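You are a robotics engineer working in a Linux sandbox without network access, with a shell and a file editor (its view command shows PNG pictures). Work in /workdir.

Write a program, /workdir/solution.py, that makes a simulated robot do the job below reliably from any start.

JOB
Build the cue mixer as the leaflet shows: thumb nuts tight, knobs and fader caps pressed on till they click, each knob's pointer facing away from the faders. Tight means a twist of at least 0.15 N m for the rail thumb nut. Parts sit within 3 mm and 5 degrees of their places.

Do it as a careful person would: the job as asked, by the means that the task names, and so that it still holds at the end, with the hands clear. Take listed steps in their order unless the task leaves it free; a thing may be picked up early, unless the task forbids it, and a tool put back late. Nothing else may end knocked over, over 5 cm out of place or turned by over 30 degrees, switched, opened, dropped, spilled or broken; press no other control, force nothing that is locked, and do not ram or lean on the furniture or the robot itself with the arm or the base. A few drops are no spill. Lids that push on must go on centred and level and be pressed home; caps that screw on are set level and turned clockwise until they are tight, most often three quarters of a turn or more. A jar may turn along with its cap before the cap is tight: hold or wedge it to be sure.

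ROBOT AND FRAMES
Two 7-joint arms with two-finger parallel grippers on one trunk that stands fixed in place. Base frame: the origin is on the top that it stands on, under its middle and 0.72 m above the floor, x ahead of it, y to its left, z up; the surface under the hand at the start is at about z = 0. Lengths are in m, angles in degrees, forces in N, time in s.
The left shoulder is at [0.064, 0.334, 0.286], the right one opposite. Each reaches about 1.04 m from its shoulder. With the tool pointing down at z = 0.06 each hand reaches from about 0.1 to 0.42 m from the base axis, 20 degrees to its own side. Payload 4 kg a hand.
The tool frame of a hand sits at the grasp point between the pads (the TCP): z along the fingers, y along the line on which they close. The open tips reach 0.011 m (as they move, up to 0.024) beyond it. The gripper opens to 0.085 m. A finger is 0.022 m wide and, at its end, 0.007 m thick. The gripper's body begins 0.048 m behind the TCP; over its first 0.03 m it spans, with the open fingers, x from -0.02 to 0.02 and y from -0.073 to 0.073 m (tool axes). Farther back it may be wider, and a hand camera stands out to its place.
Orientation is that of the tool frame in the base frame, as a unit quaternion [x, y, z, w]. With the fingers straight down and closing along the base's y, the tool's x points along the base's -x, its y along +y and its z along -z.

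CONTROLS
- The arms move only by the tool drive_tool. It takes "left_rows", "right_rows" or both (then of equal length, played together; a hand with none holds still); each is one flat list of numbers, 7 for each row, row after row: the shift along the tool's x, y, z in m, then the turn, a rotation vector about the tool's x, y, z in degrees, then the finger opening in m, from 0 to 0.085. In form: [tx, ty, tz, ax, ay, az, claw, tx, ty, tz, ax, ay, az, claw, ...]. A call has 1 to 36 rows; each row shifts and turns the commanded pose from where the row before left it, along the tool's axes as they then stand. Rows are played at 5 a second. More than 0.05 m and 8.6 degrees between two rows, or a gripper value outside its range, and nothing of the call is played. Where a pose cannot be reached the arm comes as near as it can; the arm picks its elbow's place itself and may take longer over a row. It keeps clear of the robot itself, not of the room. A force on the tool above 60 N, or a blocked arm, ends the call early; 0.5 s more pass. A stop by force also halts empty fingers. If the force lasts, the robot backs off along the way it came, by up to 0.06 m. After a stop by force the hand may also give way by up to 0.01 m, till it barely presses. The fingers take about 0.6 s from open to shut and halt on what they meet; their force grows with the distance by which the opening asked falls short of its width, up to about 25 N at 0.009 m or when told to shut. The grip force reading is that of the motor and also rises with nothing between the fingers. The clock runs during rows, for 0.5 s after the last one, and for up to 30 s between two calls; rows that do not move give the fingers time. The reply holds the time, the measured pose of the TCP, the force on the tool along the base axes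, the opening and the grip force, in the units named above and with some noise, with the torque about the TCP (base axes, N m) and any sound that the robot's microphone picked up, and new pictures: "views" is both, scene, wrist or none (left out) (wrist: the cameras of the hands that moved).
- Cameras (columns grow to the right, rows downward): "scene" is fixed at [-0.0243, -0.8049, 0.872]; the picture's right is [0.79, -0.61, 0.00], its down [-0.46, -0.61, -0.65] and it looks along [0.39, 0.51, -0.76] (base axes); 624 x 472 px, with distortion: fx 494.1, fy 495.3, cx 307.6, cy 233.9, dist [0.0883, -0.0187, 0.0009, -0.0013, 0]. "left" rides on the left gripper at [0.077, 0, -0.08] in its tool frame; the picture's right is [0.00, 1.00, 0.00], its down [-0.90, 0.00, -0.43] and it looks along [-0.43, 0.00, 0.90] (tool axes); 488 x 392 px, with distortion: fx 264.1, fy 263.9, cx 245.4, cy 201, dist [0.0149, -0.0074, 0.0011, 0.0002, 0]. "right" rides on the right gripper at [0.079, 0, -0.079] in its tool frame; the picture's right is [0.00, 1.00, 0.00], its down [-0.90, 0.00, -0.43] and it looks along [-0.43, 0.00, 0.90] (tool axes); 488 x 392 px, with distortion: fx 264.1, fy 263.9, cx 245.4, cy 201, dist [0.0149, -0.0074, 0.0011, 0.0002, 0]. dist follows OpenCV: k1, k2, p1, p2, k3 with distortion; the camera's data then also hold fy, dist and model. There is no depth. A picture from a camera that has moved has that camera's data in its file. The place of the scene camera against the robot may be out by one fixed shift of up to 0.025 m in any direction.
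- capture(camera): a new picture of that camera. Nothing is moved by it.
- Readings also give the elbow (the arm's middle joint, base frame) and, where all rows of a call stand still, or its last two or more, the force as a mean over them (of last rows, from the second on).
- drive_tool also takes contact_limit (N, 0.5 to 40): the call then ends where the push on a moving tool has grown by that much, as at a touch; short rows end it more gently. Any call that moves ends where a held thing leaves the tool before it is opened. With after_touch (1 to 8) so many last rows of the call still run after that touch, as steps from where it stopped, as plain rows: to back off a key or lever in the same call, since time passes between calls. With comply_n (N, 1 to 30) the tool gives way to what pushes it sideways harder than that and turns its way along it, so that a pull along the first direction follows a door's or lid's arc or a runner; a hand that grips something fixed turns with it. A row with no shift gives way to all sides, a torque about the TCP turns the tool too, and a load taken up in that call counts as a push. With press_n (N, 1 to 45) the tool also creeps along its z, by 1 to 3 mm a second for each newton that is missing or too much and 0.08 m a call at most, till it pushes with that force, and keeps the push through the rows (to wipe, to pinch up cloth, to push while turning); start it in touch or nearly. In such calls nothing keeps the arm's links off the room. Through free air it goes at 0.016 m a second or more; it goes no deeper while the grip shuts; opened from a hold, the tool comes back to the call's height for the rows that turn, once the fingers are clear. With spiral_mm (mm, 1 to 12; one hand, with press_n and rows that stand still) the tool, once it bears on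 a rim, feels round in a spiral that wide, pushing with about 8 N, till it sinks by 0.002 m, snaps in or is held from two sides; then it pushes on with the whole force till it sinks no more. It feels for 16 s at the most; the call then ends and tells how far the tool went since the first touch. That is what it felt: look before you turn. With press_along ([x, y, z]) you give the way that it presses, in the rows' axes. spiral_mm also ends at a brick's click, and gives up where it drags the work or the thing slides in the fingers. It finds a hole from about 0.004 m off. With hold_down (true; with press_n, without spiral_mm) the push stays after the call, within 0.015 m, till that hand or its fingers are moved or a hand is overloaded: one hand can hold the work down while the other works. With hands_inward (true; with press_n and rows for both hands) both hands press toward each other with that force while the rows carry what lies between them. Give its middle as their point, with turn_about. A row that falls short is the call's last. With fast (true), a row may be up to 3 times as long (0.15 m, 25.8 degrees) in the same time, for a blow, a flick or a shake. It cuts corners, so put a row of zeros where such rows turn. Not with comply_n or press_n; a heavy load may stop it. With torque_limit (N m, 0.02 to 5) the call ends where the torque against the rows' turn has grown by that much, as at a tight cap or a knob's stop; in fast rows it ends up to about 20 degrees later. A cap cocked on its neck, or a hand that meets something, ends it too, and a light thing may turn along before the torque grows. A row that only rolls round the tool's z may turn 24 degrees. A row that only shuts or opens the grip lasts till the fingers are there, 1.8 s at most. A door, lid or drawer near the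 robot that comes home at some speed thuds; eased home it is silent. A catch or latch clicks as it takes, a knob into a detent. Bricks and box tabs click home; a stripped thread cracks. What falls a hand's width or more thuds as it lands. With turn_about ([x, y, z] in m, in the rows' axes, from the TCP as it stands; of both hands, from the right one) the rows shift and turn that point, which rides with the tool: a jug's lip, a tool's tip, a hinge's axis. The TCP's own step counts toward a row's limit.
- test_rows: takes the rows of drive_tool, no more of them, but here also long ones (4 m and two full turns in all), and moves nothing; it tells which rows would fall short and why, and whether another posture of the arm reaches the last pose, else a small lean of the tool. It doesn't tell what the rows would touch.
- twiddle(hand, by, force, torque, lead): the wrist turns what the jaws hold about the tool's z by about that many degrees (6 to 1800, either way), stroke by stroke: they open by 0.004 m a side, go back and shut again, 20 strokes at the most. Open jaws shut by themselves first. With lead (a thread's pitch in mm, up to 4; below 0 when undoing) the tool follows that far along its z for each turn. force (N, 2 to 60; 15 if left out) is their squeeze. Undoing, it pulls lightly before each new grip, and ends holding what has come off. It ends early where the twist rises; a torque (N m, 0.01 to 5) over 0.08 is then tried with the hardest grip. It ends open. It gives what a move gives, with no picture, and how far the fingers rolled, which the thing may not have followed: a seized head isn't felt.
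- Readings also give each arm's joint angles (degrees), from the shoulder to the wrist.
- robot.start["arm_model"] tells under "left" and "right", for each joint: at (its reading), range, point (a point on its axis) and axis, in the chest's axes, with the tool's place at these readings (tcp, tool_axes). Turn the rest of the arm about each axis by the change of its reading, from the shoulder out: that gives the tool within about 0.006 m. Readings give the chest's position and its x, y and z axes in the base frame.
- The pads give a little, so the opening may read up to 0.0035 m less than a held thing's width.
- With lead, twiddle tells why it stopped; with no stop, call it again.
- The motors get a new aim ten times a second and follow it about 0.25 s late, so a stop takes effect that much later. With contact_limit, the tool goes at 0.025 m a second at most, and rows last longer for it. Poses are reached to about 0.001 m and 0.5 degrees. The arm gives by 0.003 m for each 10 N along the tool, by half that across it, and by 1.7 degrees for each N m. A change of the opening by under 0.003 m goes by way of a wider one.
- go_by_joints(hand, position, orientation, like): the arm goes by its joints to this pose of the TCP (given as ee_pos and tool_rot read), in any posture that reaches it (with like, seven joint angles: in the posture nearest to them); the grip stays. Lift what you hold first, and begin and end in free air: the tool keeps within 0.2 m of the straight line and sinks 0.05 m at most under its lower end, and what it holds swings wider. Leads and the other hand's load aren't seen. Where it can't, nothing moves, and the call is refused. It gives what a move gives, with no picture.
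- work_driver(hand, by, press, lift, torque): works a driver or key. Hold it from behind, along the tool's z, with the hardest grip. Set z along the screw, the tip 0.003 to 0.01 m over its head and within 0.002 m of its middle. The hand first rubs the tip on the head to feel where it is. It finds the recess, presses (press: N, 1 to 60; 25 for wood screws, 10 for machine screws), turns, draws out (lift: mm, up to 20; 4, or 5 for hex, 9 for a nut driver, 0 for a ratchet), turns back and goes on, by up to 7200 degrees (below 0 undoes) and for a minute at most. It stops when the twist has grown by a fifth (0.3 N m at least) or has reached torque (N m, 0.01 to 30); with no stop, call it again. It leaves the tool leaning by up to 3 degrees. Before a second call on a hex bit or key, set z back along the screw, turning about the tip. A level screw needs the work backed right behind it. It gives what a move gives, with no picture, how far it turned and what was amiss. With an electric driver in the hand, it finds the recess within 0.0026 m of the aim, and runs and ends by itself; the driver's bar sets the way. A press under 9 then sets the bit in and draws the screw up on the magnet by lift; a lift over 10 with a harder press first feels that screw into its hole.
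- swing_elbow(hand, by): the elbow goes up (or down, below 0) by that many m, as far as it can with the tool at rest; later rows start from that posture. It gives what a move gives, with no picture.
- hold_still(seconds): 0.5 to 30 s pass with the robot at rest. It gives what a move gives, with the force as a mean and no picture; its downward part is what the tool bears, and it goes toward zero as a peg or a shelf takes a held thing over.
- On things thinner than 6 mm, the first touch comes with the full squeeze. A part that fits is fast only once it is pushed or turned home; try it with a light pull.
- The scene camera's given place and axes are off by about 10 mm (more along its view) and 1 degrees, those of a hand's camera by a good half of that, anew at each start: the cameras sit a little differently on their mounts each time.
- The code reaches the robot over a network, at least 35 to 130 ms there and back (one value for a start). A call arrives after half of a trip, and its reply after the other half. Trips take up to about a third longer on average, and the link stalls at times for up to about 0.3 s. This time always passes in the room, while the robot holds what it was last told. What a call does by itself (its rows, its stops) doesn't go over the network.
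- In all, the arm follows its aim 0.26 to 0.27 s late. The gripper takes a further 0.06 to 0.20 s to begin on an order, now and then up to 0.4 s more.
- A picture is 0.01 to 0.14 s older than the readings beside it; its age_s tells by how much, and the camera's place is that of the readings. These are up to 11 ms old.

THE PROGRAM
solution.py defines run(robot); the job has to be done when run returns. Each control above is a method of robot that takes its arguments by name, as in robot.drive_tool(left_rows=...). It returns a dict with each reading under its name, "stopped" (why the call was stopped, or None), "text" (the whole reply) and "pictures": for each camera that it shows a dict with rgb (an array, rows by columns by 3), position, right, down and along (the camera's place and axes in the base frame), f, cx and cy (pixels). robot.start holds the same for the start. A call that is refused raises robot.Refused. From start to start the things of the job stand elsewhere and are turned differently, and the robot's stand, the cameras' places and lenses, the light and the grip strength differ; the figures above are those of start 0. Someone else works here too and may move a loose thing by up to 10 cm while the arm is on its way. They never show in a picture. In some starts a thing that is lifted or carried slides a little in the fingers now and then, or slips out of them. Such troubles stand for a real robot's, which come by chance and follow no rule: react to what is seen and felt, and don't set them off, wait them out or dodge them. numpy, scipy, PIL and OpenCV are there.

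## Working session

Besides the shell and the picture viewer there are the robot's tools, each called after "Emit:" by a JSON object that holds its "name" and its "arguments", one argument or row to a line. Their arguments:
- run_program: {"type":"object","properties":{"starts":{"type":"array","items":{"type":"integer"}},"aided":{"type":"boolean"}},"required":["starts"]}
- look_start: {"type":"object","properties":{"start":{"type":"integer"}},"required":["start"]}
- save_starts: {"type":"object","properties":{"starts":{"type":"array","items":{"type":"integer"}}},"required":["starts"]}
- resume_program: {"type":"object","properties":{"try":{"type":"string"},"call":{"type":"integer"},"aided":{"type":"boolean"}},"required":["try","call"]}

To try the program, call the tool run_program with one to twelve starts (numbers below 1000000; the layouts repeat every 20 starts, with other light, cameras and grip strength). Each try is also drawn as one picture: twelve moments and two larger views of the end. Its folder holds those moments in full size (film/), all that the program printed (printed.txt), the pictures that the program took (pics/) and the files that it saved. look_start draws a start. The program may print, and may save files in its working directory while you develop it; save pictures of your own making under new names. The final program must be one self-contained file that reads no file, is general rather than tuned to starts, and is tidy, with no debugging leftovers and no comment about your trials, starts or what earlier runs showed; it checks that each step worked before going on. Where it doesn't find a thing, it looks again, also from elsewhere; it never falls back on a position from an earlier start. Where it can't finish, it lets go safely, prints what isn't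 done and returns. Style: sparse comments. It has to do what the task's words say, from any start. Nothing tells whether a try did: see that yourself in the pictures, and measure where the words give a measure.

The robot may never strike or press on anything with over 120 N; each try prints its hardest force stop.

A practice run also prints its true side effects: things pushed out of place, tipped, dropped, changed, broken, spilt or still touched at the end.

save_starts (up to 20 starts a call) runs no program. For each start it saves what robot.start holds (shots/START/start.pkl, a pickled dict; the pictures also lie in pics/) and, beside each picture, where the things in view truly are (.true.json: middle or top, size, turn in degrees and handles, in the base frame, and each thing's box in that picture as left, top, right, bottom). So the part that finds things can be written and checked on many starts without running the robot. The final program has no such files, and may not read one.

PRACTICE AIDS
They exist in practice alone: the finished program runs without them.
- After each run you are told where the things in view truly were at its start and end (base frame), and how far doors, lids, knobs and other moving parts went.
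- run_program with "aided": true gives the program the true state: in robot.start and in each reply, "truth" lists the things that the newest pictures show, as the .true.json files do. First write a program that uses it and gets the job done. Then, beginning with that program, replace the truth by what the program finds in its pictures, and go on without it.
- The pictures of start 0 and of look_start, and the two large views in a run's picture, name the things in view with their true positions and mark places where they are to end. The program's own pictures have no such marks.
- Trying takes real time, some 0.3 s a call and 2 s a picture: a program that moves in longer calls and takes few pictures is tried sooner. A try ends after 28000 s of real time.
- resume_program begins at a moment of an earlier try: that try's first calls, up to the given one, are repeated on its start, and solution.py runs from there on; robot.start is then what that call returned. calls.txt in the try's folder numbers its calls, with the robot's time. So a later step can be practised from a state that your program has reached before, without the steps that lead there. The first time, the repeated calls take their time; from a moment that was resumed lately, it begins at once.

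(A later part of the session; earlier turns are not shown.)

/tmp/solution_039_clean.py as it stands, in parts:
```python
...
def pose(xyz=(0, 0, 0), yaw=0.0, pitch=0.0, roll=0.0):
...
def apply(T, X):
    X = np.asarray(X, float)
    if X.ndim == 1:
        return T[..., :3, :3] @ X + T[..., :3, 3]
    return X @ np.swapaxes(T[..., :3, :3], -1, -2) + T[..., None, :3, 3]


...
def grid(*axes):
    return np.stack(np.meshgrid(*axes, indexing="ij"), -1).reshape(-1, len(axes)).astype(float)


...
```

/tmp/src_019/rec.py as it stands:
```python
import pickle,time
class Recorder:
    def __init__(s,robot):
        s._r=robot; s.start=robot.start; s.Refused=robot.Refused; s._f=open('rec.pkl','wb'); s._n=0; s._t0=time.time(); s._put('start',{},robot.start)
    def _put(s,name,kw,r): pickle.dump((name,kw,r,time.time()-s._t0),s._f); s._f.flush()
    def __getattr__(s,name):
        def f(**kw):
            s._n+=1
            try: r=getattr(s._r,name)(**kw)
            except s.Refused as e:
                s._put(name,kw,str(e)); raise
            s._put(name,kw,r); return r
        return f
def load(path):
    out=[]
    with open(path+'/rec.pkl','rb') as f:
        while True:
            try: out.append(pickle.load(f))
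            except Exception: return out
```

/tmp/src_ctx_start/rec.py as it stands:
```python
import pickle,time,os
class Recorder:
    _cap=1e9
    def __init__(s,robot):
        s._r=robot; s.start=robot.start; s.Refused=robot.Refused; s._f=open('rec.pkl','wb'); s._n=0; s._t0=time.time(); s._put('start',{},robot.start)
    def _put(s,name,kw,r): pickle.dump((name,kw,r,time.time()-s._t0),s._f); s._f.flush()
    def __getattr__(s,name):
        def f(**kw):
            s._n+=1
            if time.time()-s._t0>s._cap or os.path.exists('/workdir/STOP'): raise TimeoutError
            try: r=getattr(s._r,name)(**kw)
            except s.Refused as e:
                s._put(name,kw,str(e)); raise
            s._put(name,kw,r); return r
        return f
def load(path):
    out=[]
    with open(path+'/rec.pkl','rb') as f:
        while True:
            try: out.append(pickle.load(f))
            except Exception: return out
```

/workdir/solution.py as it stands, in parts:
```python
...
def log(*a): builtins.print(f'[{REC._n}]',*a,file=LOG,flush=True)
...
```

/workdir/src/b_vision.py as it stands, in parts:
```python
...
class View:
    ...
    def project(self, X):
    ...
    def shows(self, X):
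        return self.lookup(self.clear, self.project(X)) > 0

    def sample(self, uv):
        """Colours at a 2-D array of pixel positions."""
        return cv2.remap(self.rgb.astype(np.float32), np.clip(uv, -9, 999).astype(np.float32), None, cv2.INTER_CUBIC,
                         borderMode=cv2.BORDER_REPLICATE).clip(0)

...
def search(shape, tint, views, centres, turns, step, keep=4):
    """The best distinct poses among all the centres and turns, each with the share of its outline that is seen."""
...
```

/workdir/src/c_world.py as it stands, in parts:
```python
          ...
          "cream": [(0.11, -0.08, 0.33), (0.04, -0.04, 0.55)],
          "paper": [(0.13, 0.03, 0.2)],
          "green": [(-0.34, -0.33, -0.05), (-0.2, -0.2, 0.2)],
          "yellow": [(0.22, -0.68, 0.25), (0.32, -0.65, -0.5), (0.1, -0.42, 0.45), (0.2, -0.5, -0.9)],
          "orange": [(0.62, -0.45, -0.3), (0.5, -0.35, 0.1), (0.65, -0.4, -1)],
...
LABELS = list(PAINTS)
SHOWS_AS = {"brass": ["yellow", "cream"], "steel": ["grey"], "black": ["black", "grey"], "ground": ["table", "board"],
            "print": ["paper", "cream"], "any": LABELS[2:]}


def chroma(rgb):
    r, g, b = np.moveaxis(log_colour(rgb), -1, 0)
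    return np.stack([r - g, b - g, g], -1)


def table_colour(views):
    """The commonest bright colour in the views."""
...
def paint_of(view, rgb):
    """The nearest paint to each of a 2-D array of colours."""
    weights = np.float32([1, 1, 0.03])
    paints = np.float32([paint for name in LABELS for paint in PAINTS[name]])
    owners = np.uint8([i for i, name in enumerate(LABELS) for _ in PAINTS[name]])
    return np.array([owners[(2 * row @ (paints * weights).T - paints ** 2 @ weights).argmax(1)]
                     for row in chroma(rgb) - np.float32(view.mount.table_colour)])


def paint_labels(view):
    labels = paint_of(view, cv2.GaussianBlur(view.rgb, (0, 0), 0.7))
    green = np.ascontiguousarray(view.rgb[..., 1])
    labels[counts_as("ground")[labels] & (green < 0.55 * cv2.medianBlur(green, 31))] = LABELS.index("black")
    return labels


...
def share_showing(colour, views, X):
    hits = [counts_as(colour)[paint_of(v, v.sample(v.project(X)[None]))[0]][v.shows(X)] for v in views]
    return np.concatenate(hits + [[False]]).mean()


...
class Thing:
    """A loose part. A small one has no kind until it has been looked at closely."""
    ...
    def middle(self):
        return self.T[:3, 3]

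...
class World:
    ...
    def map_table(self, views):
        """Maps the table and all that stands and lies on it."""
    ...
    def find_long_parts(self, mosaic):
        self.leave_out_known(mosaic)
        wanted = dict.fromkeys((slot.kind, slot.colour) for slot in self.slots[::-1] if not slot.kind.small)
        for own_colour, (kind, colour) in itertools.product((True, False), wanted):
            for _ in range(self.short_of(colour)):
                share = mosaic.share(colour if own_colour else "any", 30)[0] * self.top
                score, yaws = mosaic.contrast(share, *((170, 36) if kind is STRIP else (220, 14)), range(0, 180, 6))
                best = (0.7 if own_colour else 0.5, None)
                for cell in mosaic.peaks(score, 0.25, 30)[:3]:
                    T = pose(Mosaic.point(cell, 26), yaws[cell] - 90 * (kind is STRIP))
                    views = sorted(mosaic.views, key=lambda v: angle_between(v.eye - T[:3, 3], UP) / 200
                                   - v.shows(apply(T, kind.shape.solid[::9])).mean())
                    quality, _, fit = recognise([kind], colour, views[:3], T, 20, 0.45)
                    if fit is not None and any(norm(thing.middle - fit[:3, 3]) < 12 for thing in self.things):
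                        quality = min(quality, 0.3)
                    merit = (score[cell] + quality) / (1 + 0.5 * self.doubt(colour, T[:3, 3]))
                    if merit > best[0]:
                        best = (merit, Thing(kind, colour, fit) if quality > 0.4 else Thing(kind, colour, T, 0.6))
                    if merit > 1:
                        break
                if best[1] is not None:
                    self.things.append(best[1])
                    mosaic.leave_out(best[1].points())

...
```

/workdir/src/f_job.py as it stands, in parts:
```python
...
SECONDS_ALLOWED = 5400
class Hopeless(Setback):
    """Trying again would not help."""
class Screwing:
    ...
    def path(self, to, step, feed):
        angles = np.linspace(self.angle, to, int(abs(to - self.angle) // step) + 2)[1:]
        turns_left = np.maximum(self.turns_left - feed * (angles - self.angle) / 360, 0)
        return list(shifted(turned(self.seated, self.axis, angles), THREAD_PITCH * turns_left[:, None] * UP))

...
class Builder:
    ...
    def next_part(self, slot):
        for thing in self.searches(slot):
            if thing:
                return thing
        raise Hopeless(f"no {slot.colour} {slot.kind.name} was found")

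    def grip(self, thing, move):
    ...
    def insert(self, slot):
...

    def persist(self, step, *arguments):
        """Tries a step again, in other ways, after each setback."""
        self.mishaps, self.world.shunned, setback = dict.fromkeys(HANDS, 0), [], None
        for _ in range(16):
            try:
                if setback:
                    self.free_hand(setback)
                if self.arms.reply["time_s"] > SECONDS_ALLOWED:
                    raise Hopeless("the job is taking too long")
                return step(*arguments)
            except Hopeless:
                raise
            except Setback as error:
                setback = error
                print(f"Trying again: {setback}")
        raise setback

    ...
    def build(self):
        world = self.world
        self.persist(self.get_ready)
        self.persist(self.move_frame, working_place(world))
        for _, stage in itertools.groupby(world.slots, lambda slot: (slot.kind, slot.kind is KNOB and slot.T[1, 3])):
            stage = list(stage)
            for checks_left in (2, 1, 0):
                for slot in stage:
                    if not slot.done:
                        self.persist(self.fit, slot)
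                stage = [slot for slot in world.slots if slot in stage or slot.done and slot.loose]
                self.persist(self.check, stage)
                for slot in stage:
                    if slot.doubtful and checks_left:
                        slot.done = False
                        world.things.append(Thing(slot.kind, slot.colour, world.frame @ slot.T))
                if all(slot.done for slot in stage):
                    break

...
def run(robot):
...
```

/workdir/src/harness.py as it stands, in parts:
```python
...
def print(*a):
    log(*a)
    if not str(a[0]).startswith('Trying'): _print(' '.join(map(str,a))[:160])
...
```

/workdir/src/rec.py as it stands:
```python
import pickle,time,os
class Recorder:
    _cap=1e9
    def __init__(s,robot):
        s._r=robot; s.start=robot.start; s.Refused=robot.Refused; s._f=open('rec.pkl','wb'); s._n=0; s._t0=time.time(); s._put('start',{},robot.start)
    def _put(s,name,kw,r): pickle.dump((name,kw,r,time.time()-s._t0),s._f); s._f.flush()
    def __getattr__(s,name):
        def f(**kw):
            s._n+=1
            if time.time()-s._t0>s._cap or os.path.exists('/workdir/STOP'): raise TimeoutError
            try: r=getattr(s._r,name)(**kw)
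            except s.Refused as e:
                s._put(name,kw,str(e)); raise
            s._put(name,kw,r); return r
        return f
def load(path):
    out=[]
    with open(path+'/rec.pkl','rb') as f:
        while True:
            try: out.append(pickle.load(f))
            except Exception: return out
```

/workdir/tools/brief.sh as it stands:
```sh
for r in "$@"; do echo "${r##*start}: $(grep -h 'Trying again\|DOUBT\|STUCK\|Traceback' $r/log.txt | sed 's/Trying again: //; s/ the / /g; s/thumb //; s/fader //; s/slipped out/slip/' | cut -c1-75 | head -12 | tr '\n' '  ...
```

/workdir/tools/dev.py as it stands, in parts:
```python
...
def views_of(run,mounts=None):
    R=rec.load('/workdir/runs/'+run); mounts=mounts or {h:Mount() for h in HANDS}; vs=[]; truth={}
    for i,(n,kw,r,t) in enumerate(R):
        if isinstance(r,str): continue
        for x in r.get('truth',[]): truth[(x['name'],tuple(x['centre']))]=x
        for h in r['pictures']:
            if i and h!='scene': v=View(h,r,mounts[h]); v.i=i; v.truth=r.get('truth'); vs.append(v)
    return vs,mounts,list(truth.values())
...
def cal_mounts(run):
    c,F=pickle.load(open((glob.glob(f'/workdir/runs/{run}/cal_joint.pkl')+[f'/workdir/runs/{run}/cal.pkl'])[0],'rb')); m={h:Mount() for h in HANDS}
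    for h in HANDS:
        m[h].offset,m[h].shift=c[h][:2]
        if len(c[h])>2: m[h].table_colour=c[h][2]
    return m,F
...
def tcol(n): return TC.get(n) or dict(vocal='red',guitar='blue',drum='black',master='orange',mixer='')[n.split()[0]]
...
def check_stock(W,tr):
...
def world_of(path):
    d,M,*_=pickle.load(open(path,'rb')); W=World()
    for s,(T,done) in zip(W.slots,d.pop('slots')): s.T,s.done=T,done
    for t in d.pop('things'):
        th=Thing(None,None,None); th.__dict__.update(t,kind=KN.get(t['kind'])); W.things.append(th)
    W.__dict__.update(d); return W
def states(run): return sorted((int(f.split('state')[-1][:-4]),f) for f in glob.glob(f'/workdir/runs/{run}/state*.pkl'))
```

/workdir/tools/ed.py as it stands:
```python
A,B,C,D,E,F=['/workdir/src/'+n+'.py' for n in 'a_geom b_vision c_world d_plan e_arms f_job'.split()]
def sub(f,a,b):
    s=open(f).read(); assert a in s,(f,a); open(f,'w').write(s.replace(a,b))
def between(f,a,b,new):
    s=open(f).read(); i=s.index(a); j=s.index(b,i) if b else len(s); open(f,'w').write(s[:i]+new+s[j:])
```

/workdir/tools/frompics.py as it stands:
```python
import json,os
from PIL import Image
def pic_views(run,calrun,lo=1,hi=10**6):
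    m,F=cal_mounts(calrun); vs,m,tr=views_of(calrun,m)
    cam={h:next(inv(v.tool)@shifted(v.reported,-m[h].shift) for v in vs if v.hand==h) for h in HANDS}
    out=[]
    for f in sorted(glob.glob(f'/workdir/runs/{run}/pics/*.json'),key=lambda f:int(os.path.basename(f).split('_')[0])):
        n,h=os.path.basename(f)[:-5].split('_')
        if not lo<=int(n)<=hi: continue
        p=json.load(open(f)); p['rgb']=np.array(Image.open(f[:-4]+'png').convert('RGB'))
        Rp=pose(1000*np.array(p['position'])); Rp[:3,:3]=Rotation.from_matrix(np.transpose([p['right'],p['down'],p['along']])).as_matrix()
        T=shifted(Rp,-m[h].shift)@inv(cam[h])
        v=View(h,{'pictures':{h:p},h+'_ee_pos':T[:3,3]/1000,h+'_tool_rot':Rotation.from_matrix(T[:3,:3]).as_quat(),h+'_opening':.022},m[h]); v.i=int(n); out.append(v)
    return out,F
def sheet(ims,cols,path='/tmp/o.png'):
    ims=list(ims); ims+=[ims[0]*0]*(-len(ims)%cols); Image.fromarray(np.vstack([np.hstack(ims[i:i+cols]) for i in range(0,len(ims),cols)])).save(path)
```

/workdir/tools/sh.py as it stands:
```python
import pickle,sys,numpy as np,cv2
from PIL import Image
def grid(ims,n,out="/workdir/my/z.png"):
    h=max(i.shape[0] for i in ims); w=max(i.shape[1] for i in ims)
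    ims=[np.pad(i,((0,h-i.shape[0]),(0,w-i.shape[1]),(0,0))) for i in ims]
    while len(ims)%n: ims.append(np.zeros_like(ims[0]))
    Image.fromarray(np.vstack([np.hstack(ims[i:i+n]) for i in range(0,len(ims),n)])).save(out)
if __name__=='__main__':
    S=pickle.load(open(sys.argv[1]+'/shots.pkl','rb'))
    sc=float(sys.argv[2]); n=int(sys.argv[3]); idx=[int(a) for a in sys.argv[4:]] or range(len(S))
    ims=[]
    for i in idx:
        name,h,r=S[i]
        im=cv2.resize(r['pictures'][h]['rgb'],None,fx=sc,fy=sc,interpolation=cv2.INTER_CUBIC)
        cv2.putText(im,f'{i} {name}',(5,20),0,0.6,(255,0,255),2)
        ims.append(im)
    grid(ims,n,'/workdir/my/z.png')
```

```bash
cd /workdir && cat > tools/glare.py <<'E'
import os; os.environ['OMP_NUM_THREADS']='1'; os.environ['OPENBLAS_NUM_THREADS']='1'
import sys; sys.path.insert(0,'/workdir/tools')
from dev import *
cv2.setNumThreads(1)
from multiprocessing import Pool
def head(run):
    n=int(open(f'/workdir/runs/{run}/log.txt').read().split('] ready')[0].split('[')[-1]); f=open(f'/workdir/runs/{run}/rec.pkl','rb'); m,F=cal_mounts(run); V=[]; tr={}
    for i in range(n+1):
        r=pickle.load(f)[2]
        if isinstance(r,str): continue
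        for x in r.get('truth',[]): tr[(x['name'],tuple(x['centre']))]=x
        V+=[View(h,r,m[h]) for h in r['pictures'] if i and h!='scene']
    return V[:-10],m,F,list(tr.values())
def one(run):
    try: V,m,F,tr=head(run)
    except Exception as e: return None
    out=f"{run[4:]:9s} T {np.exp(max(m[h].table_colour[2] for h in m))-10:.0f}"
    hi=[]; cl=[]
    for v in V:
        L=paint_labels(v); c=chroma(cv2.GaussianBlur(v.rgb,(0,0),.7))[...,2]-v.mount.table_colour[2]; t=(L==0)&(v.clear>0)
        t=cv2.erode(t.astype(np.uint8),np.ones((35,35),np.uint8))>0
        if t.sum()>500: hi.append((c[t]>.27).mean()); cl.append((v.rgb[...,1][t]>240).mean())
    out+=f" table>.27 mean {np.mean(hi):.2f} max {max(hi):.2f} >240 mean {np.mean(cl):.2f} max {max(cl):.2f} |"
    for x in tr:
        if 'strip' in x['name']:
            X=apply(pose(1000*np.array(x['centre']),x['yaw']),grid([-15,15],np.arange(-80,81,10),[6.7])); out+=f" {tcol(x['name'])} {share_showing(tcol(x['name']),V,X):.2f}"
    return out
def allruns(lo): return list({r.split('start')[1]:r for r in sorted(os.listdir('/workdir/runs')) if os.path.exists(f'/workdir/runs/{r}/cal.pkl') and int(r[:3])>=lo}.values())
if __name__=='__main__':
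    with Pool(2) as p:
        for x in p.imap(one,allruns(int(sys.argv[1]))):
            if x: print(x,flush=True)
E
time timeout 170 python3 tools/glare.py 25 | sort -k3 -n | cut -c1-150
```

```text
start69   T 117 table>.27 mean 0.00 max 0.00 >240 mean 0.00 max 0.00 | cream 0.43 green 0.55 yellow 0.49 grey 0.34
start72   T 120 table>.27 mean 0.00 max 0.02 >240 mean 0.00 max 0.00 | cream 0.99 green 0.98 yellow 0.99 grey 0.99
start67   T 121 table>.27 mean 0.00 max 0.00 >240 mean 0.00 max 0.00 | cream 0.99 green 0.99 yellow 0.99 grey 0.99
start75   T 124 table>.27 mean 0.00 max 0.00 >240 mean 0.00 max 0.00 | cream 0.99 green 0.99 yellow 0.99 grey 0.99
start89   T 127 table>.27 mean 0.00 max 0.00 >240 mean 0.00 max 0.00 | cream 0.99 green 0.99 yellow 0.97 grey 0.99
start114  T 129 table>.27 mean 0.00 max 0.00 >240 mean 0.00 max 0.00 | cream 1.00 green 0.99 yellow 0.99 grey 1.00
start118  T 129 table>.27 mean 0.00 max 0.01 >240 mean 0.00 max 0.00 | cream 0.99 green 0.99 yellow 0.98 grey 0.97
start117  T 131 table>.27 mean 0.00 max 0.00 >240 mean 0.00 max 0.00 | cream 0.97 green 0.99 yellow 0.99 grey 1.00
start56   T 131 table>.27 mean 0.02 max 0.26 >240 mean 0.00 max 0.00 | cream 0.99 green 1.00 yellow 0.94 grey 0.36
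start59   T 132 table>.27 mean 0.00 max 0.00 >240 mean 0.00 max 0.00 | cream 0.99 green 0.98 yellow 0.98 grey 0.99
start65   T 132 table>.27 mean 0.00 max 0.00 >240 mean 0.00 max 0.00 | cream 0.99 green 0.98 yellow 0.99 grey 0.99
start48   T 133 table>.27 mean 0.00 max 0.03 >240 mean 0.00 max 0.00 | cream 0.92 green 0.99 yellow 0.99 grey 0.99
start84   T 133 table>.27 mean 0.00 max 0.00 >240 mean 0.00 max 0.00 | cream 0.98 green 0.97 yellow 0.99 grey 0.99
start94   T 134 table>.27 mean 0.00 max 0.00 >240 mean 0.00 max 0.00 | cream 1.00 green 0.99 yellow 0.99 grey 1.00
start98   T 134 table>.27 mean 0.00 max 0.00 >240 mean 0.00 max 0.00 | cream 0.99 green 0.99 yellow 0.99 grey 0.98
start99   T 135 table>.27 mean 0.01 max 0.11 >240 mean 0.00 max 0.00 | cream 0.99 green 0.97 yellow 0.98 grey 0.99
start78   T 136 table>.27 mean 0.00 max 0.01 >240 mean 0.00 max 0.00 | cream 0.98 green 0.99 yellow 0.99 grey 0.97
start96   T 136 table>.27 mean 0.00 max 0.01 >240 mean 0.00 max 0.00 | cream 0.98 green 1.00 yellow 0.97 grey 0.43
start64   T 137 table>.27 mean 0.00 max 0.00 >240 mean 0.00 max 0.00 | cream 0.99 green 0.98 yellow 0.99 grey 0.99
start70   T 137 table>.27 mean 0.00 max 0.00 >240 mean 0.00 max 0.00 | cream 0.99 green 0.98 yellow 0.99 grey 0.99
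start93   T 137 table>.27 mean 0.00 max 0.00 >240 mean 0.00 max 0.00 | cream 1.00 green 0.99 yellow 0.98 grey 1.00
start62   T 138 table>.27 mean 0.01 max 0.07 >240 mean 0.00 max 0.00 | cream 0.99 green 1.00 yellow 0.86 grey 1.00
start68   T 138 table>.27 mean 0.00 max 0.03 >240 mean 0.00 max 0.00 | cream 0.99 green 0.98 yellow 0.99 grey 0.99
start76   T 138 table>.27 mean 0.00 max 0.00 >240 mean 0.00 max 0.00 | cream 0.99 green 0.99 yellow 0.98 grey 0.38
start79   T 138 table>.27 mean 0.00 max 0.00 >240 mean 0.00 max 0.00 | cream 0.99 green 0.97 yellow 0.98 grey 1.00
start119  T 139 table>.27 mean 0.00 max 0.00 >240 mean 0.00 max 0.00 | cream 0.99 green 0.98 yellow 0.98 grey 1.00
start63   T 139 table>.27 mean 0.00 max 0.00 >240 mean 0.00 max 0.00 | cream 0.97 green 0.99 yellow 0.97 grey 0.99
start80   T 139 table>.27 mean 0.00 max 0.00 >240 mean 0.00 max 0.00 | cream 0.99 yellow 0.99 grey 1.00 green 0.98
start81   T 139 table>.27 mean 0.00 max 0.00 >240 mean 0.00 max 0.00 | cream 0.99 green 0.99 yellow 0.99 grey 0.99
start60   T 141 table>.27 mean 0.00 max 0.04 >240 mean 0.00 max 0.00 | cream 0.99 green 1.00 yellow 0.99 grey 1.00
start53   T 142 table>.27 mean 0.00 max 0.00 >240 mean 0.00 max 0.00 | cream 0.99 green 0.99 yellow 0.99 grey 0.99
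start61   T 142 table>.27 mean 0.00 max 0.00 >240 mean 0.00 max 0.00 | cream 1.00 green 0.99 yellow 0.99 grey 0.99
start71   T 142 table>.27 mean 0.00 max 0.00 >240 mean 0.00 max 0.00 | cream 0.99 green 0.99 yellow 0.99 grey 0.98
start77   T 142 table>.27 mean 0.00 max 0.03 >240 mean 0.00 max 0.00 | cream 0.99 green 0.99 yellow 0.95 grey 0.97
start85   T 142 table>.27 mean 0.00 max 0.00 >240 mean 0.00 max 0.00 | cream 0.99 green 0.99 yellow 0.98 grey 0.99
start102  T 143 table>.27 mean 0.00 max 0.00 >240 mean 0.00 max 0.00 | cream 0.99 green 1.00 yellow 0.97 grey 1.00
start58   T 143 table>.27 mean 0.00 max 0.00 >240 mean 0.00 max 0.00 | cream 0.98 green 0.99 yellow 0.99 grey 0.94
start74   T 147 table>.27 mean 0.00 max 0.00 >240 mean 0.00 max 0.00 | cream 1.00 yellow 0.99 grey 1.00 green 0.99
start73   T 148 table>.27 mean 0.00 max 0.00 >240 mean 0.00 max 0.00 | cream 1.00 green 0.99 yellow 0.98 grey 1.00
start111  T 154 table>.27 mean 0.00 max 0.00 >240 mean 0.00 max 0.00 | cream 0.97 green 0.98 yellow 0.99 grey 0.98
start128  T 155 table>.27 mean 0.00 max 0.00 >240 mean 0.00 max 0.00 | cream 0.96 green 0.99 yellow 0.99 grey 0.99
start54   T 155 table>.27 mean 0.00 max 0.00 >240 mean 0.00 max 0.00 | cream 0.99 green 0.99 yellow 0.96 grey 1.00
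start55   T 156 table>.27 mean 0.00 max 0.00 >240 mean 0.00 max 0.00 | cream 0.99 green 0.99 yellow 0.99 grey 0.99
start45   T 157 table>.27 mean 0.01 max 0.05 >240 mean 0.00 max 0.00 | cream 0.87 green 0.99 yellow 0.98 grey 0.99
start86   T 157 table>.27 mean 0.00 max 0.00 >240 mean 0.00 max 0.00 | cream 0.98 green 0.99 yellow 0.99 grey 0.99
start83   T 159 table>.27 mean 0.00 max 0.06 >240 mean 0.00 max 0.00 | cream 0.82 green 0.99 yellow 0.99 grey 0.99
start113  T 164 table>.27 mean 0.00 max 0.00 >240 mean 0.00 max 0.00 | cream 0.94 green 0.99 yellow 0.99 grey 0.99
start115  T 164 table>.27 mean 0.00 max 0.03 >240 mean 0.00 max 0.00 | cream 0.95 green 0.98 yellow 0.99 grey 0.99
start116  T 164 table>.27 mean 0.00 max 0.00 >240 mean 0.00 max 0.00 | cream 0.96 green 1.00 yellow 0.98 grey 0.39
start57   T 164 table>.27 mean 0.00 max 0.02 >240 mean 0.00 max 0.02 | cream 0.66 green 0.99 yellow 0.92 grey 0.93
start131  T 166 table>.27 mean 0.00 max 0.00 >240 mean 0.00 max 0.00 | cream 0.97 green 0.99 yellow 0.99 grey 0.99
start88   T 166 table>.27 mean 0.00 max 0.01 >240 mean 0.00 max 0.00 | cream 0.67 green 0.98 yellow 0.99 grey 0.99
start97   T 169 table>.27 mean 0.00 max 0.00 >240 mean 0.00 max 0.00 | cream 0.57 green 0.99 yellow 0.98 grey 0.98
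start66   T 170 table>.27 mean 0.00 max 0.00 >240 mean 0.00 max 0.00 | cream 0.63 yellow 0.99 grey 0.99 green 0.99
start112  T 172 table>.27 mean 0.00 max 0.00 >240 mean 0.00 max 0.00 | cream 0.54 green 0.98 yellow 0.99 grey 0.99
start122  T 187 table>.27 mean 0.00 max 0.02 >240 mean 0.01 max 0.10 | cream 0.23 green 1.00 yellow 0.83 grey 1.00
real	0m9.294s
user	0m14.900s
sys	0m2.457s
```

```bash
cd /workdir && cp -r src /tmp/src_041 && cat > /tmp/e1.py <<'E'
exec(open('/workdir/tools/ed.py').read())
sub(C,'''          "paper": [(0.13, 0.03, 0.2)],
''','''          "paper": [(0.13, 0.03, 0.2)],
          "glare": [],
''')
sub(C,'''SHOWS_AS = {"brass": ["yellow", "cream"], "steel": ["grey"], "black": ["black", "grey"], "ground": ["table", "board"],
            "print": ["paper", "cream"], "any": LABELS[2:]}''','''SHOWS_AS = {"brass": ["yellow", "cream"], "steel": ["grey", "glare"], "black": ["black", "grey", "glare"],
            "cream": ["cream", "glare"], "print": ["paper", "cream", "glare"], "ground": ["table", "board"],
            "any": LABELS[2:]}''')
sub(C,'''    """The nearest paint to each of a 2-D array of colours."""''','''    """The nearest paint to each of a 2-D array of colours. Overexposed cream takes on the table's hue."""''')
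sub(C,'''    return np.array([owners[(2 * row @ (paints * weights).T - paints ** 2 @ weights).argmax(1)]
                     for row in chroma(rgb) - np.float32(view.mount.table_colour)])
''','''    colours = chroma(rgb) - np.float32(view.mount.table_colour)
    labels = np.array([owners[(2 * row @ (paints * weights).T - paints ** 2 @ weights).argmax(1)] for row in colours])
    clipped = rgb[..., :2].min(-1) > 246
    labels[(labels == LABELS.index("table")) & (clipped | (colours[..., 2] > 0.27))] = LABELS.index("cream")
    labels[(labels == LABELS.index("grey")) & clipped] = LABELS.index("glare")
    return labels
''')
E
python3 /tmp/e1.py; python3 tools/glare.py 25 | sort -k3 -n | awk '{print $1,$3,$15,$16,$17,$18,$19,$20,$21,$22}' | tail -16
cat > tools/stock.py <<'E'
from glare import *
def two(a):
    run,gain=a; V,m,F,tr=head(run); t=time.process_time()
    if gain:
        for h in m:
            k=gain/(np.exp(m[h].table_colour[2])-10)
            for v in V:
                if v.hand==h: v.rgb=np.clip(v.rgb*k,0,255).astype(np.uint8)
            m[h].table_colour=table_colour([v for v in V if v.hand==h])
    W=World(); W.frame=F; W.map_table(V)
    tr=list({x['name']+str(np.round(np.array(x['centre'])*50)):x for x in tr}.values())
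    return f'{run} {gain} {check_stock(W,tr)} clutter {len(W.clutter[0])} leaflet {W.leaflet[0].mean(0)[:2].round()} {time.process_time()-t:.0f}s'
if __name__=='__main__':
    R={r.split('start')[1]:r for r in allruns(25)}
    with Pool(2) as p:
        for x in p.imap(two,[(R[s],int(g)) for s in sys.argv[2:] for g in sys.argv[1].split(',')]): print(x,flush=True)
E
time python3 tools/stock.py 0 122 112 66 97 56 99 57 88
```

```text
start128 155 cream 0.96 green 0.99 yellow 0.99 grey 0.99
start54 155 cream 0.99 green 0.99 yellow 0.96 grey 1.00
start55 156 cream 0.99 green 0.99 yellow 0.99 grey 0.99
start45 157 cream 0.99 green 0.99 yellow 0.98 grey 0.99
start86 157 cream 0.99 green 0.99 yellow 0.99 grey 0.99
start83 159 cream 0.98 green 0.99 yellow 0.99 grey 0.99
start113 164 cream 0.99 green 0.99 yellow 0.99 grey 0.99
start115 164 cream 0.96 green 0.98 yellow 0.99 grey 0.99
start116 164 cream 0.96 green 1.00 yellow 0.98 grey 0.17
start57 164 cream 0.99 green 0.99 yellow 0.92 grey 0.93
start131 166 cream 0.97 green 0.99 yellow 0.99 grey 0.99
start88 166 cream 0.94 green 0.98 yellow 0.99 grey 0.99
start97 169 cream 0.98 green 0.99 yellow 0.98 grey 0.98
start66 170 cream 0.97 yellow 0.99 grey 0.99 green 0.99
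start112 172 cream 0.99 green 0.98 yellow 0.99 grey 0.99
start122 187 cream 0.98 green 1.00 yellow 0.83 grey 0.99
041_start122 0 ['black:5/3', 'orange:0/1', 'rail thumb nut off [183.   5.   1.] dyaw 0 tilt 0/0', 'vocal knob off [ 2.  1. -9.] dyaw 0 tilt 0/0'] clutter 707 leaflet [ 619. -764.] 6s
041_start112 0 ['black:4/3'] clutter 343 leaflet [ 595. -176.] 6s
027_start66 0 ['black:4/3'] clutter 356 leaflet [ 607. -168.] 5s
038_start97 0 ['black:4/3', 'brass:6/4'] clutter 391 leaflet [ 604. -128.] 5s
025_start56 0 ['black:4/3'] clutter 718 leaflet [ 553. -703.] 6s
038_start99 0 ['black:4/3', 'brass:5/4', 'rail thumb nut off [-5. -2. 10.] dyaw 0 tilt 0/0'] clutter 713 leaflet [ 607. -552.] 5s
025_start57 0 ['black:5/3', 'brass:7/4', 'clamp rail off [4. 4. 6.] dyaw 0 tilt 4/0', 'clamp rail off [3. 4. 7.] dyaw 0 tilt 6/0', 'rail thumb nut off [ 2.  6. 10.] dyaw 0 tilt 0/0', 'rail thumb nut off [-1.  2. 10.] dyaw 0 tilt 0/0', 'vocal knob off [3. 1. 9.] dyaw 0 tilt 0/0', 'guitar knob off [3. 8. 9.] dyaw 0 tilt 0/0'] clutter 361 leaflet [ 606. -127.] 5s
034_start88 0 ['black:4/3', 'brass:5/4'] clutter 347 leaflet [ 607. -156.] 5s
real	0m22.567s
user	0m43.013s
sys	0m0.914s
```

```bash
cd /workdir && cat > /tmp/d122c.py <<'E'
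import sys; sys.path.insert(0,'/workdir/tools')
from glare import *
exec(open('/workdir/tools/frompics.py').read())
V,m,F,tr=head('041_start122')
W=World(); W.frame=F; W.map_table(V)
for t in W.things: print(t.colour,t.kind and t.kind.name,t.middle.round(),round(float(t.certainty),2))
print([(x['name'],x['centre']) for x in tr if 'nut' in x['name'] or 'cap' in x['name']])
W2=world_of(states('041_start102')[0][1])
print([(t.colour,t.middle.round()) for t in W2.things if t.colour in('orange','brass')])
PAL=np.uint8([(120,160,120),(200,150,90),(130,130,170),(0,0,0),(255,240,170),(255,200,255),(255,255,255),(0,200,0),(255,230,0),(255,120,0),(220,0,0),(0,0,255)])
P=[t.middle for t in W2.things if t.colour=='orange'][0]
ims=[]
for v in V:
    if v.shows(P): ims+=[v.rgb,PAL[paint_labels(v)]]
sheet(ims[:8],4)
E
python3 /tmp/d122c.py
```

```text
steel rail [ 434. -605.   20.] 1.0
steel rail [ 474. -605.   20.] 1.0
grey strip [ 294. -119.   31.] 1.0
yellow strip [ 589. -284.   22.] 1.0
green strip [282. 217.  22.] 1.0
cream strip [370. -24.  31.] 1.0
red None [ 132. -480.    9.] 0.85
black None [ 140. -660.    9.] 0.81
brass None [ 324. -744.    9.] 0.78
black None [ 328. -452.    9.] 0.78
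brass None [ 240. -468.    9.] 0.75
black None [ 372. -776.    9.] 0.75
brass None [ 336. -836.    9.] 0.73
blue None [ 516. -380.    9.] 0.68
blue None [ 180. -588.    9.] 0.66
blue None [ 268. -680.   18.] 0.62
red None [ 288. -492.   18.] 0.55
black None [ 140. -748.   18.] 0.52
red None [ 288. -640.    9.] 0.41
brass None [ 504. -924.    9.] 0.38
black None [344. 292.  18.] 0.33
[('rail thumb nut', [0.242, -0.467, 0.008]), ('rail thumb nut', [0.335, -0.834, 0.008]), ('rail thumb nut', [0.141, -0.749, 0.008]), ('rail thumb nut', [0.323, -0.746, 0.008]), ('vocal fader cap', [0.131, -0.478, 0.007])]
[('brass', array([ 244., -468.,    9.])), ('brass', array([ 324., -744.,    9.])), ('brass', array([ 332., -832.,   18.])), ('orange', array([ 212., -732.,    9.])), ('brass', array([ 144., -756.,   18.]))]
```

View /tmp/o.png

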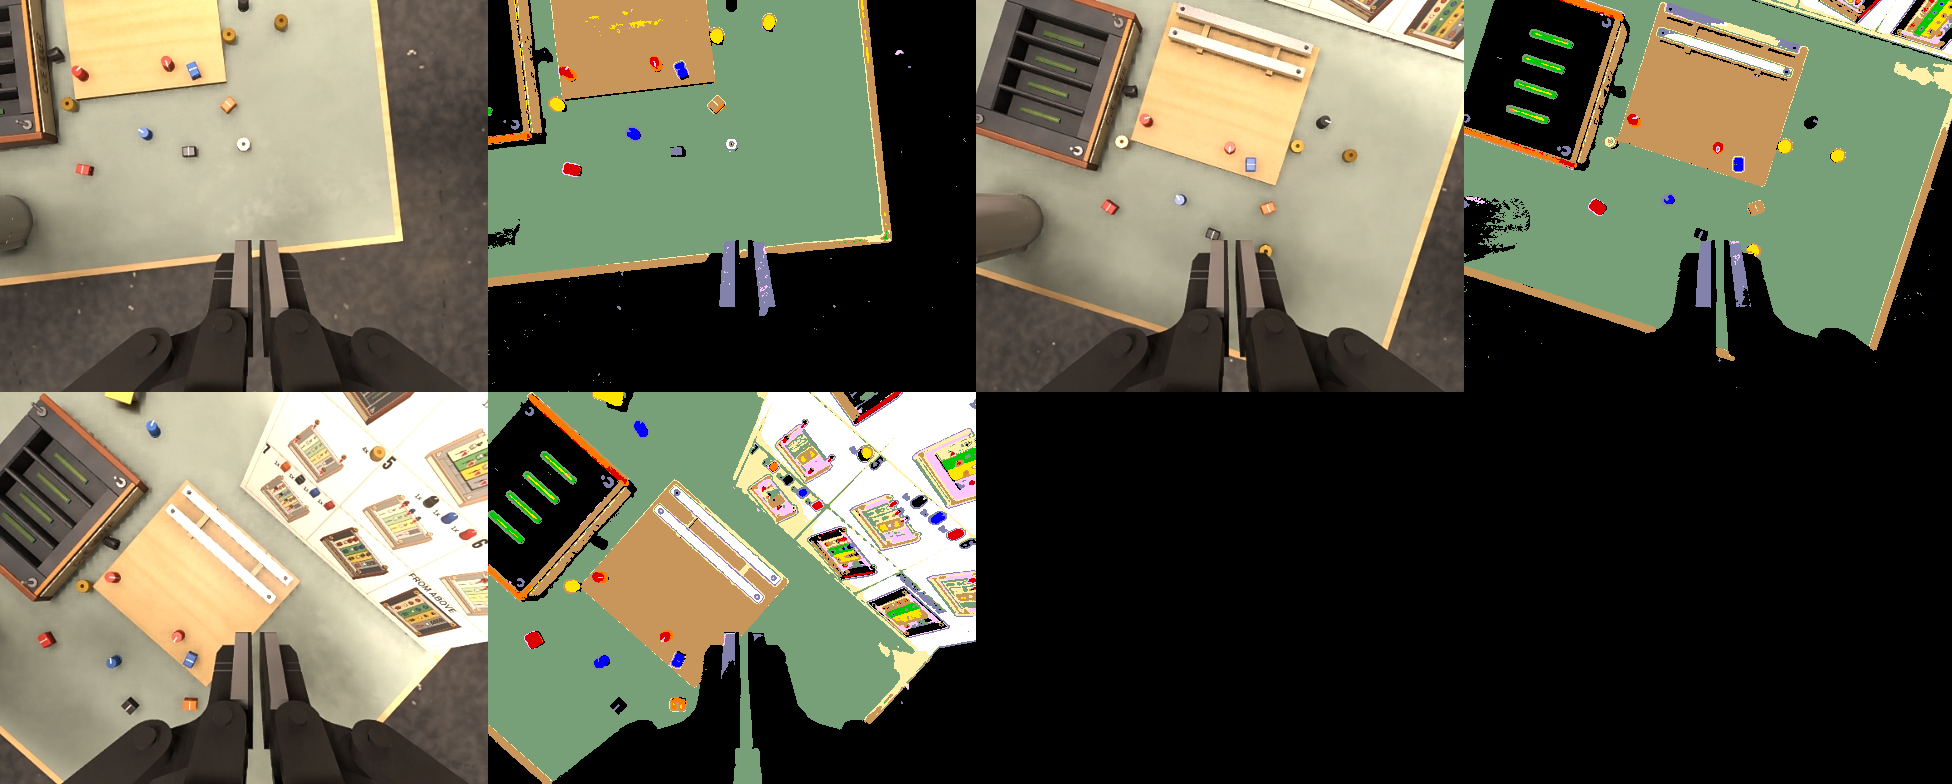

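```bash
cd /workdir && cat > /tmp/d122d.py <<'E'
import sys; sys.path.insert(0,'/workdir/tools')
from glare import *
from collections import Counter
run='041_start122'
m,F=cal_mounts(run); vs,m,tr=views_of(run,m)
P=np.array([212,-732,14.]); X=P+grid([-4,0,4],[-4,0,4],[0]); Y=np.array([350,-600,9.])+grid([-30,0,30],[-30,0,30],[0])
k=0
for v in vs:
    if v.shows(X).all() and k<32:
        k+=1
        c=v.sample(v.project(X)[None])[0]; b=v.sample(v.project(Y)[None])[0]
        print(v.i,np.median(c,0).round(),np.median(chroma(c)-v.mount.table_colour,0),Counter(LABELS[i] for i in paint_of(v,c[None])[0]).most_common(1),'| board',np.median(b,0).round(),np.median(chroma(b)-v.mount.table_colour,0) if v.shows(Y).all() else '')
E
python3 /tmp/d122d.py; bash tools/brief.sh runs/041_start1{02,1?,28} 2>&1 | cut -c1-200 | head -90
```

```text
21 [252. 205. 146.] [ 0.16 -0.18  0.09] [('board', 7)] | board [255. 228. 150.] [ 0.08 -0.26  0.19]
23 [254. 181. 123.] [ 0.28 -0.2  -0.03] [('board', 8)] | board [254. 221. 149.] [ 0.11 -0.23  0.16]
98 [254. 218. 168.] [ 0.12 -0.1   0.15] [('cream', 5)] | board [255. 221. 145.] [ 0.11 -0.25  0.16]
100 [253. 196. 143.] [ 0.21 -0.15  0.05] [('board', 8)] | board [255. 227. 154.] [ 0.09 -0.22  0.19]
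173 [254. 174. 111.] [ 0.33 -0.27 -0.07] [('board', 7)] | board [252. 199. 129.] 
236 [252. 178. 112.] [ 0.3  -0.26 -0.05] [('board', 7)] | board [255. 205. 131.] 
264 [255. 254. 219.] [-0.02  0.    0.29] [('cream', 9)] | board [255. 247. 169.] [ 0.   -0.22  0.27]
266 [252. 191. 139.] [ 0.23 -0.15  0.02] [('board', 7)] | board [255. 210. 138.] [ 0.16 -0.26  0.11]
406 [253. 131.  44.] [ 0.59 -0.81 -0.34] [('yellow', 5)] | board [253. 210. 131.] 
423 [250. 155.  87.] [ 0.44 -0.4  -0.08] [('orange', 7)] | board [247. 196. 125.] 
427 [255. 170.  65.] [ 0.36 -0.73 -0.09] [('yellow', 6)] | board [255. 247. 163.] 
444 [250. 166.  94.] [ 0.4  -0.4  -0.02] [('orange', 4)] | board [255. 209. 131.] 
470 [178. 163. 150.] [ 0.08  0.05 -0.04] [('grey', 9)] | board [17. 13.  9.] 
630 [249. 181. 116.] [ 0.25 -0.27 -0.03] [('board', 7)] | board [255. 218. 140.] 
632 [255. 235. 191.] [ 0.06 -0.05  0.22] [('cream', 7)] | board [254. 213. 140.] [ 0.14 -0.26  0.13]
687 [253. 187. 132.] [ 0.23 -0.18 -0.  ] [('board', 8)] | board [254. 225. 154.] [ 0.09 -0.21  0.18]
689 [255. 238. 182.] [ 0.04 -0.1   0.23] [('cream', 8)] | board [255. 240. 159.] [ 0.03 -0.26  0.24]
731 [253. 176. 108.] [ 0.31 -0.28 -0.06] [('board', 7)] | board [214. 195. 135.] 
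790 [252. 174.  87.] [ 0.32 -0.47 -0.07] [('board', 4)] | board [19. 15. 12.] 
828 [248. 175. 111.] [ 0.32 -0.26 -0.06] [('board', 8)] | board [254. 201. 130.] 
1136 [253. 211. 149.] [ 0.14 -0.17  0.11] [('board', 6)] | board [254. 226. 151.] [ 0.09 -0.24  0.18]
1138 [254. 173.  82.] [ 0.32 -0.49 -0.08] [('yellow', 4)] | board [255. 225. 144.] [ 0.09 -0.26  0.18]
1144 [254. 175. 103.] [ 0.31 -0.36 -0.06] [('board', 7)] | board [188. 182. 155.] 
1158 [252. 184. 103.] [ 0.23 -0.4  -0.01] [('board', 6)] | board [51. 44. 38.] 
1190 [253. 173.  95.] [ 0.32 -0.38 -0.07] [('board', 6)] | board [255. 213. 136.] 
1192 [251. 180. 113.] [ 0.31 -0.29 -0.04] [('board', 8)] | board [255. 244. 166.] [ 0.02 -0.22  0.25]
1194 [254. 186. 124.] [ 0.27 -0.23 -0.01] [('board', 6)] | board [255. 220. 140.] [ 0.12 -0.29  0.15]
1196 [251. 162.  73.] [ 0.38 -0.56 -0.14] [('yellow', 5)] | board [254. 200. 126.] [ 0.21 -0.26  0.07]
1235 [254. 190.  93.] [ 0.22 -0.48  0.02] [('yellow', 5)] | board [255. 213. 138.] 
102: [550] fingers did not get down to part [632] fingers did not get down to part [642] fingers did not get down to part [782] cap slip 
111: [482] DOUBT 3 brass nut at (104, 82) 0.0 [0. 0. 0.] 0.0 [605] grip missed part 
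112: [138] strip slip [179] DOUBT 3 green strip at (-22, 0) 0.72 [-0.13  0.82  2.76] 0.8 [258] STUCK [440] nut slip [824] cap is askew in fingers 
113: 
114: [309] nut slip [403] nut slip [424] nut slip 
115: [107] strip slip 
116: 
117: 
118: 
119: [133] strip slip [828] cap slip 
128: 
```

```bash
cd /workdir && cat > /tmp/e2.py <<'E'
exec(open('/workdir/tools/ed.py').read())
between(C,'SHOWS_AS = {','\n\n\ndef chroma','''SHOWS_AS = {"brass": ["yellow", "cream", "glare"], "steel": ["grey", "glare"], "black": ["black", "grey", "glare"],
            "cream": ["cream", "glare"], "print": ["paper", "cream", "glare"], "ground": ["table", "board"],
            "any": LABELS[2:]}''')
sub(C,'''    """The nearest paint to each of a 2-D array of colours. Overexposed cream takes on the table's hue."""''','''    """The nearest paint to each of a 2-D array of colours, allowing for the hues that overexposure takes away."""''')
between(C,'    clipped = rgb[..., :2].min(-1) > 246\n','    return labels\n\n\ndef paint_labels','''    full_red, full_green = rgb[..., 0] > 246, rgb[..., 1] > 246
    for seems, truly, where in (("table", "cream", full_green | (colours[..., 2] > 0.27)),
                                ("grey", "glare", full_red & full_green),
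                                ("board", "orange", full_red & (colours[..., 0] > 0.27)),
                                ("yellow", "orange", full_red & (colours[..., 0] > 0.31))):
        labels[where & (labels == LABELS.index(seems))] = LABELS.index(truly)
''')
sub(C,'Thing(kind, colour, T, 0.6))','Thing(kind, colour, T, 0.5))')
sub(F,'''            if thing:
                return thing
        raise Hopeless''','''            if thing:
                return thing
            self.mind_the_time()
        raise Hopeless''')
sub(F,'''                if self.arms.reply["time_s"] > SECONDS_ALLOWED:
                    raise Hopeless("the job is taking too long")
''','''                self.mind_the_time()
''')
sub(F,'''    def persist(self, step''','''    def mind_the_time(self):
        if self.arms.reply["time_s"] > SECONDS_ALLOWED:
            raise Hopeless("the job is taking too long")

    def persist(self, step''')
sub(F,'''                for slot in stage:
                    if not slot.done:
                        self.persist(self.fit, slot)
''','''                for slot in [slot for slot in stage if not slot.done]:
                    try:
                        self.persist(self.fit, slot)
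                    except Hopeless:
                        if not slot.doubtful:
                            raise
                        # It was fitted and shows nowhere else: go on, and report it at the end.
                        slot.done = True
                        stage.remove(slot)
''')
E
python3 /tmp/e2.py; sed -n 1,62p src/c_world.py | sed -n '34,56p'; time python3 tools/stock.py 0 $(python3 - <<'E'
import os
print(' '.join(sorted({r.split('start')[1] for r in os.listdir('/workdir/runs') if os.path.exists(f'/workdir/runs/{r}/cal.pkl') and int(r[:3])>=34},key=int)))
E
) > /tmp/stock_new.txt; python3 - <<'E'
import re
for l in open('/tmp/stock_new.txt'):
    L=re.findall(r"'([^']*)'",l); keep=[]
    for x in L:
        m=re.search(r'off \[([^\]]*)\]',x)
        if m:
            e=[float(a) for a in m.group(1).split()]
            if max(map(abs,e[:2]))<9 and 'strip' not in x: continue
        keep.append(x)
    print(l.split()[0],keep,l[l.index('clutter'):].strip())
E
```

```text
    i, j = np.unravel_index(ndimage.gaussian_filter(counts, 1).argmax(), counts.shape)
    return np.median(C[norm(C[:, :2] - [a[i], b[j]], axis=1) < 0.05], 0)


def paint_of(view, rgb):
    """The nearest paint to each of a 2-D array of colours, allowing for the hues that overexposure takes away."""
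    weights = np.float32([1, 1, 0.03])
    paints = np.float32([paint for name in LABELS for paint in PAINTS[name]])
    owners = np.uint8([i for i, name in enumerate(LABELS) for _ in PAINTS[name]])
    colours = chroma(rgb) - np.float32(view.mount.table_colour)
    labels = np.array([owners[(2 * row @ (paints * weights).T - paints ** 2 @ weights).argmax(1)] for row in colours])
    full_red, full_green = rgb[..., 0] > 246, rgb[..., 1] > 246
    for seems, truly, where in (("table", "cream", full_green | (colours[..., 2] > 0.27)),
                                ("grey", "glare", full_red & full_green),
                                ("board", "orange", full_red & (colours[..., 0] > 0.27)),
                                ("yellow", "orange", full_red & (colours[..., 0] > 0.31))):
        labels[where & (labels == LABELS.index(seems))] = LABELS.index(truly)
    return labels


def paint_labels(view):
    labels = paint_of(view, cv2.GaussianBlur(view.rgb, (0, 0), 0.7))
    green = np.ascontiguousarray(view.rgb[..., 1])
034_start62 ['black:4/3'] clutter 609 leaflet [ 619. -764.] 5s
034_start65 [] clutter 382 leaflet [ 604. -164.] 5s
034_start67 [] clutter 390 leaflet [ 588. -159.] 5s
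034_start69 ['brass:3/4', 'vocal strip off [  79. -186.   -5.] dyaw 16 tilt 0/0', 'guitar strip off [-7.  4.  5.] dyaw 1 tilt 2/0', 'drum strip off [-364.   98.    0.] dyaw -89 tilt 0/22', 'master strip off [-440. -694.    4.] dyaw 78 tilt 0/0', 'rail thumb nut off [-131.   26.   10.] dyaw 0 tilt 0/0', 'vocal knob off [4. 9. 0.] dyaw 0 tilt 0/0', 'guitar knob off [ 2. 10.  0.] dyaw 0 tilt 0/0'] clutter 693 leaflet [ 613. -764.] 24s
034_start70 ['black:6/3'] clutter 760 leaflet [ 906. -322.] 4s
034_start71 ['black:4/3', 'brass:5/4'] clutter 346 leaflet [ 591. -139.] 5s
034_start72 ['black:4/3'] clutter 344 leaflet [ 594. -176.] 4s
034_start74 [] clutter 669 leaflet [ 852. -263.] 5s
034_start75 ['black:4/3'] clutter 670 leaflet [ 601. -508.] 4s
034_start77 ['brass:5/4'] clutter 582 leaflet [ 606. -126.] 4s
038_start80 ['black:6/3'] clutter 639 leaflet [ 606. -556.] 5s
038_start81 [] clutter 758 leaflet [ 858. -281.] 5s
038_start83 [] clutter 481 leaflet [ 602. -461.] 5s
038_start84 ['black:4/3'] clutter 345 leaflet [ 614. -104.] 5s
038_start85 [] clutter 393 leaflet [ 606. -153.] 4s
038_start86 [] clutter 380 leaflet [ 607. -168.] 4s
034_start88 ['black:4/3', 'brass:5/4'] clutter 347 leaflet [ 607. -156.] 4s
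038_start89 ['brass:5/4'] clutter 621 leaflet [ 608. -772.] 5s
034_start93 ['black:4/3'] clutter 762 leaflet [ 873. -301.] 4s
038_start94 ['black:5/3'] clutter 770 leaflet [ 852. -264.] 5s
038_start96 ['black:4/3', 'brass:5/4'] clutter 642 leaflet [ 553. -702.] 5s
038_start97 ['black:4/3', 'brass:6/4'] clutter 391 leaflet [ 604. -128.] 4s
038_start98 [] clutter 379 leaflet [ 595. -123.] 4s
038_start99 ['black:4/3', 'brass:5/4'] clutter 713 leaflet [ 607. -552.] 4s
041_start102 ['black:4/3'] clutter 703 leaflet [ 620. -765.] 4s
041_start111 ['brass:6/4'] clutter 391 leaflet [ 591. -139.] 4s
041_start112 ['black:4/3'] clutter 343 leaflet [ 595. -176.] 5s
041_start113 ['black:5/3'] clutter 758 leaflet [ 861. -291.] 5s
041_start114 ['black:4/3'] clutter 761 leaflet [ 852. -263.] 4s
041_start115 ['black:5/3'] clutter 387 leaflet [ 603. -507.] 5s
041_start116 ['black:5/3', 'master strip off [ 0. -1.  1.] dyaw 4 tilt 81/82'] clutter 605 leaflet [ 554. -702.] 5s
041_start117 ['black:4/3'] clutter 347 leaflet [ 604. -129.] 5s
041_start118 ['black:4/3'] clutter 348 leaflet [ 596. -124.] 5s
041_start119 ['black:4/3'] clutter 674 leaflet [ 607. -549.] 4s
041_start122 ['black:5/3', 'rail thumb nut off [183.   5.   1.] dyaw 0 tilt 0/0'] clutter 707 leaflet [ 619. -764.] 5s
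041_start128 [] clutter 393 leaflet [ 609. -156.] 5s
040_start131 ['black:4/3', 'brass:5/4'] clutter 365 leaflet [ 592. -139.] 5s
real	1m36.333s
user	3m6.108s
sys	0m2.149s
```

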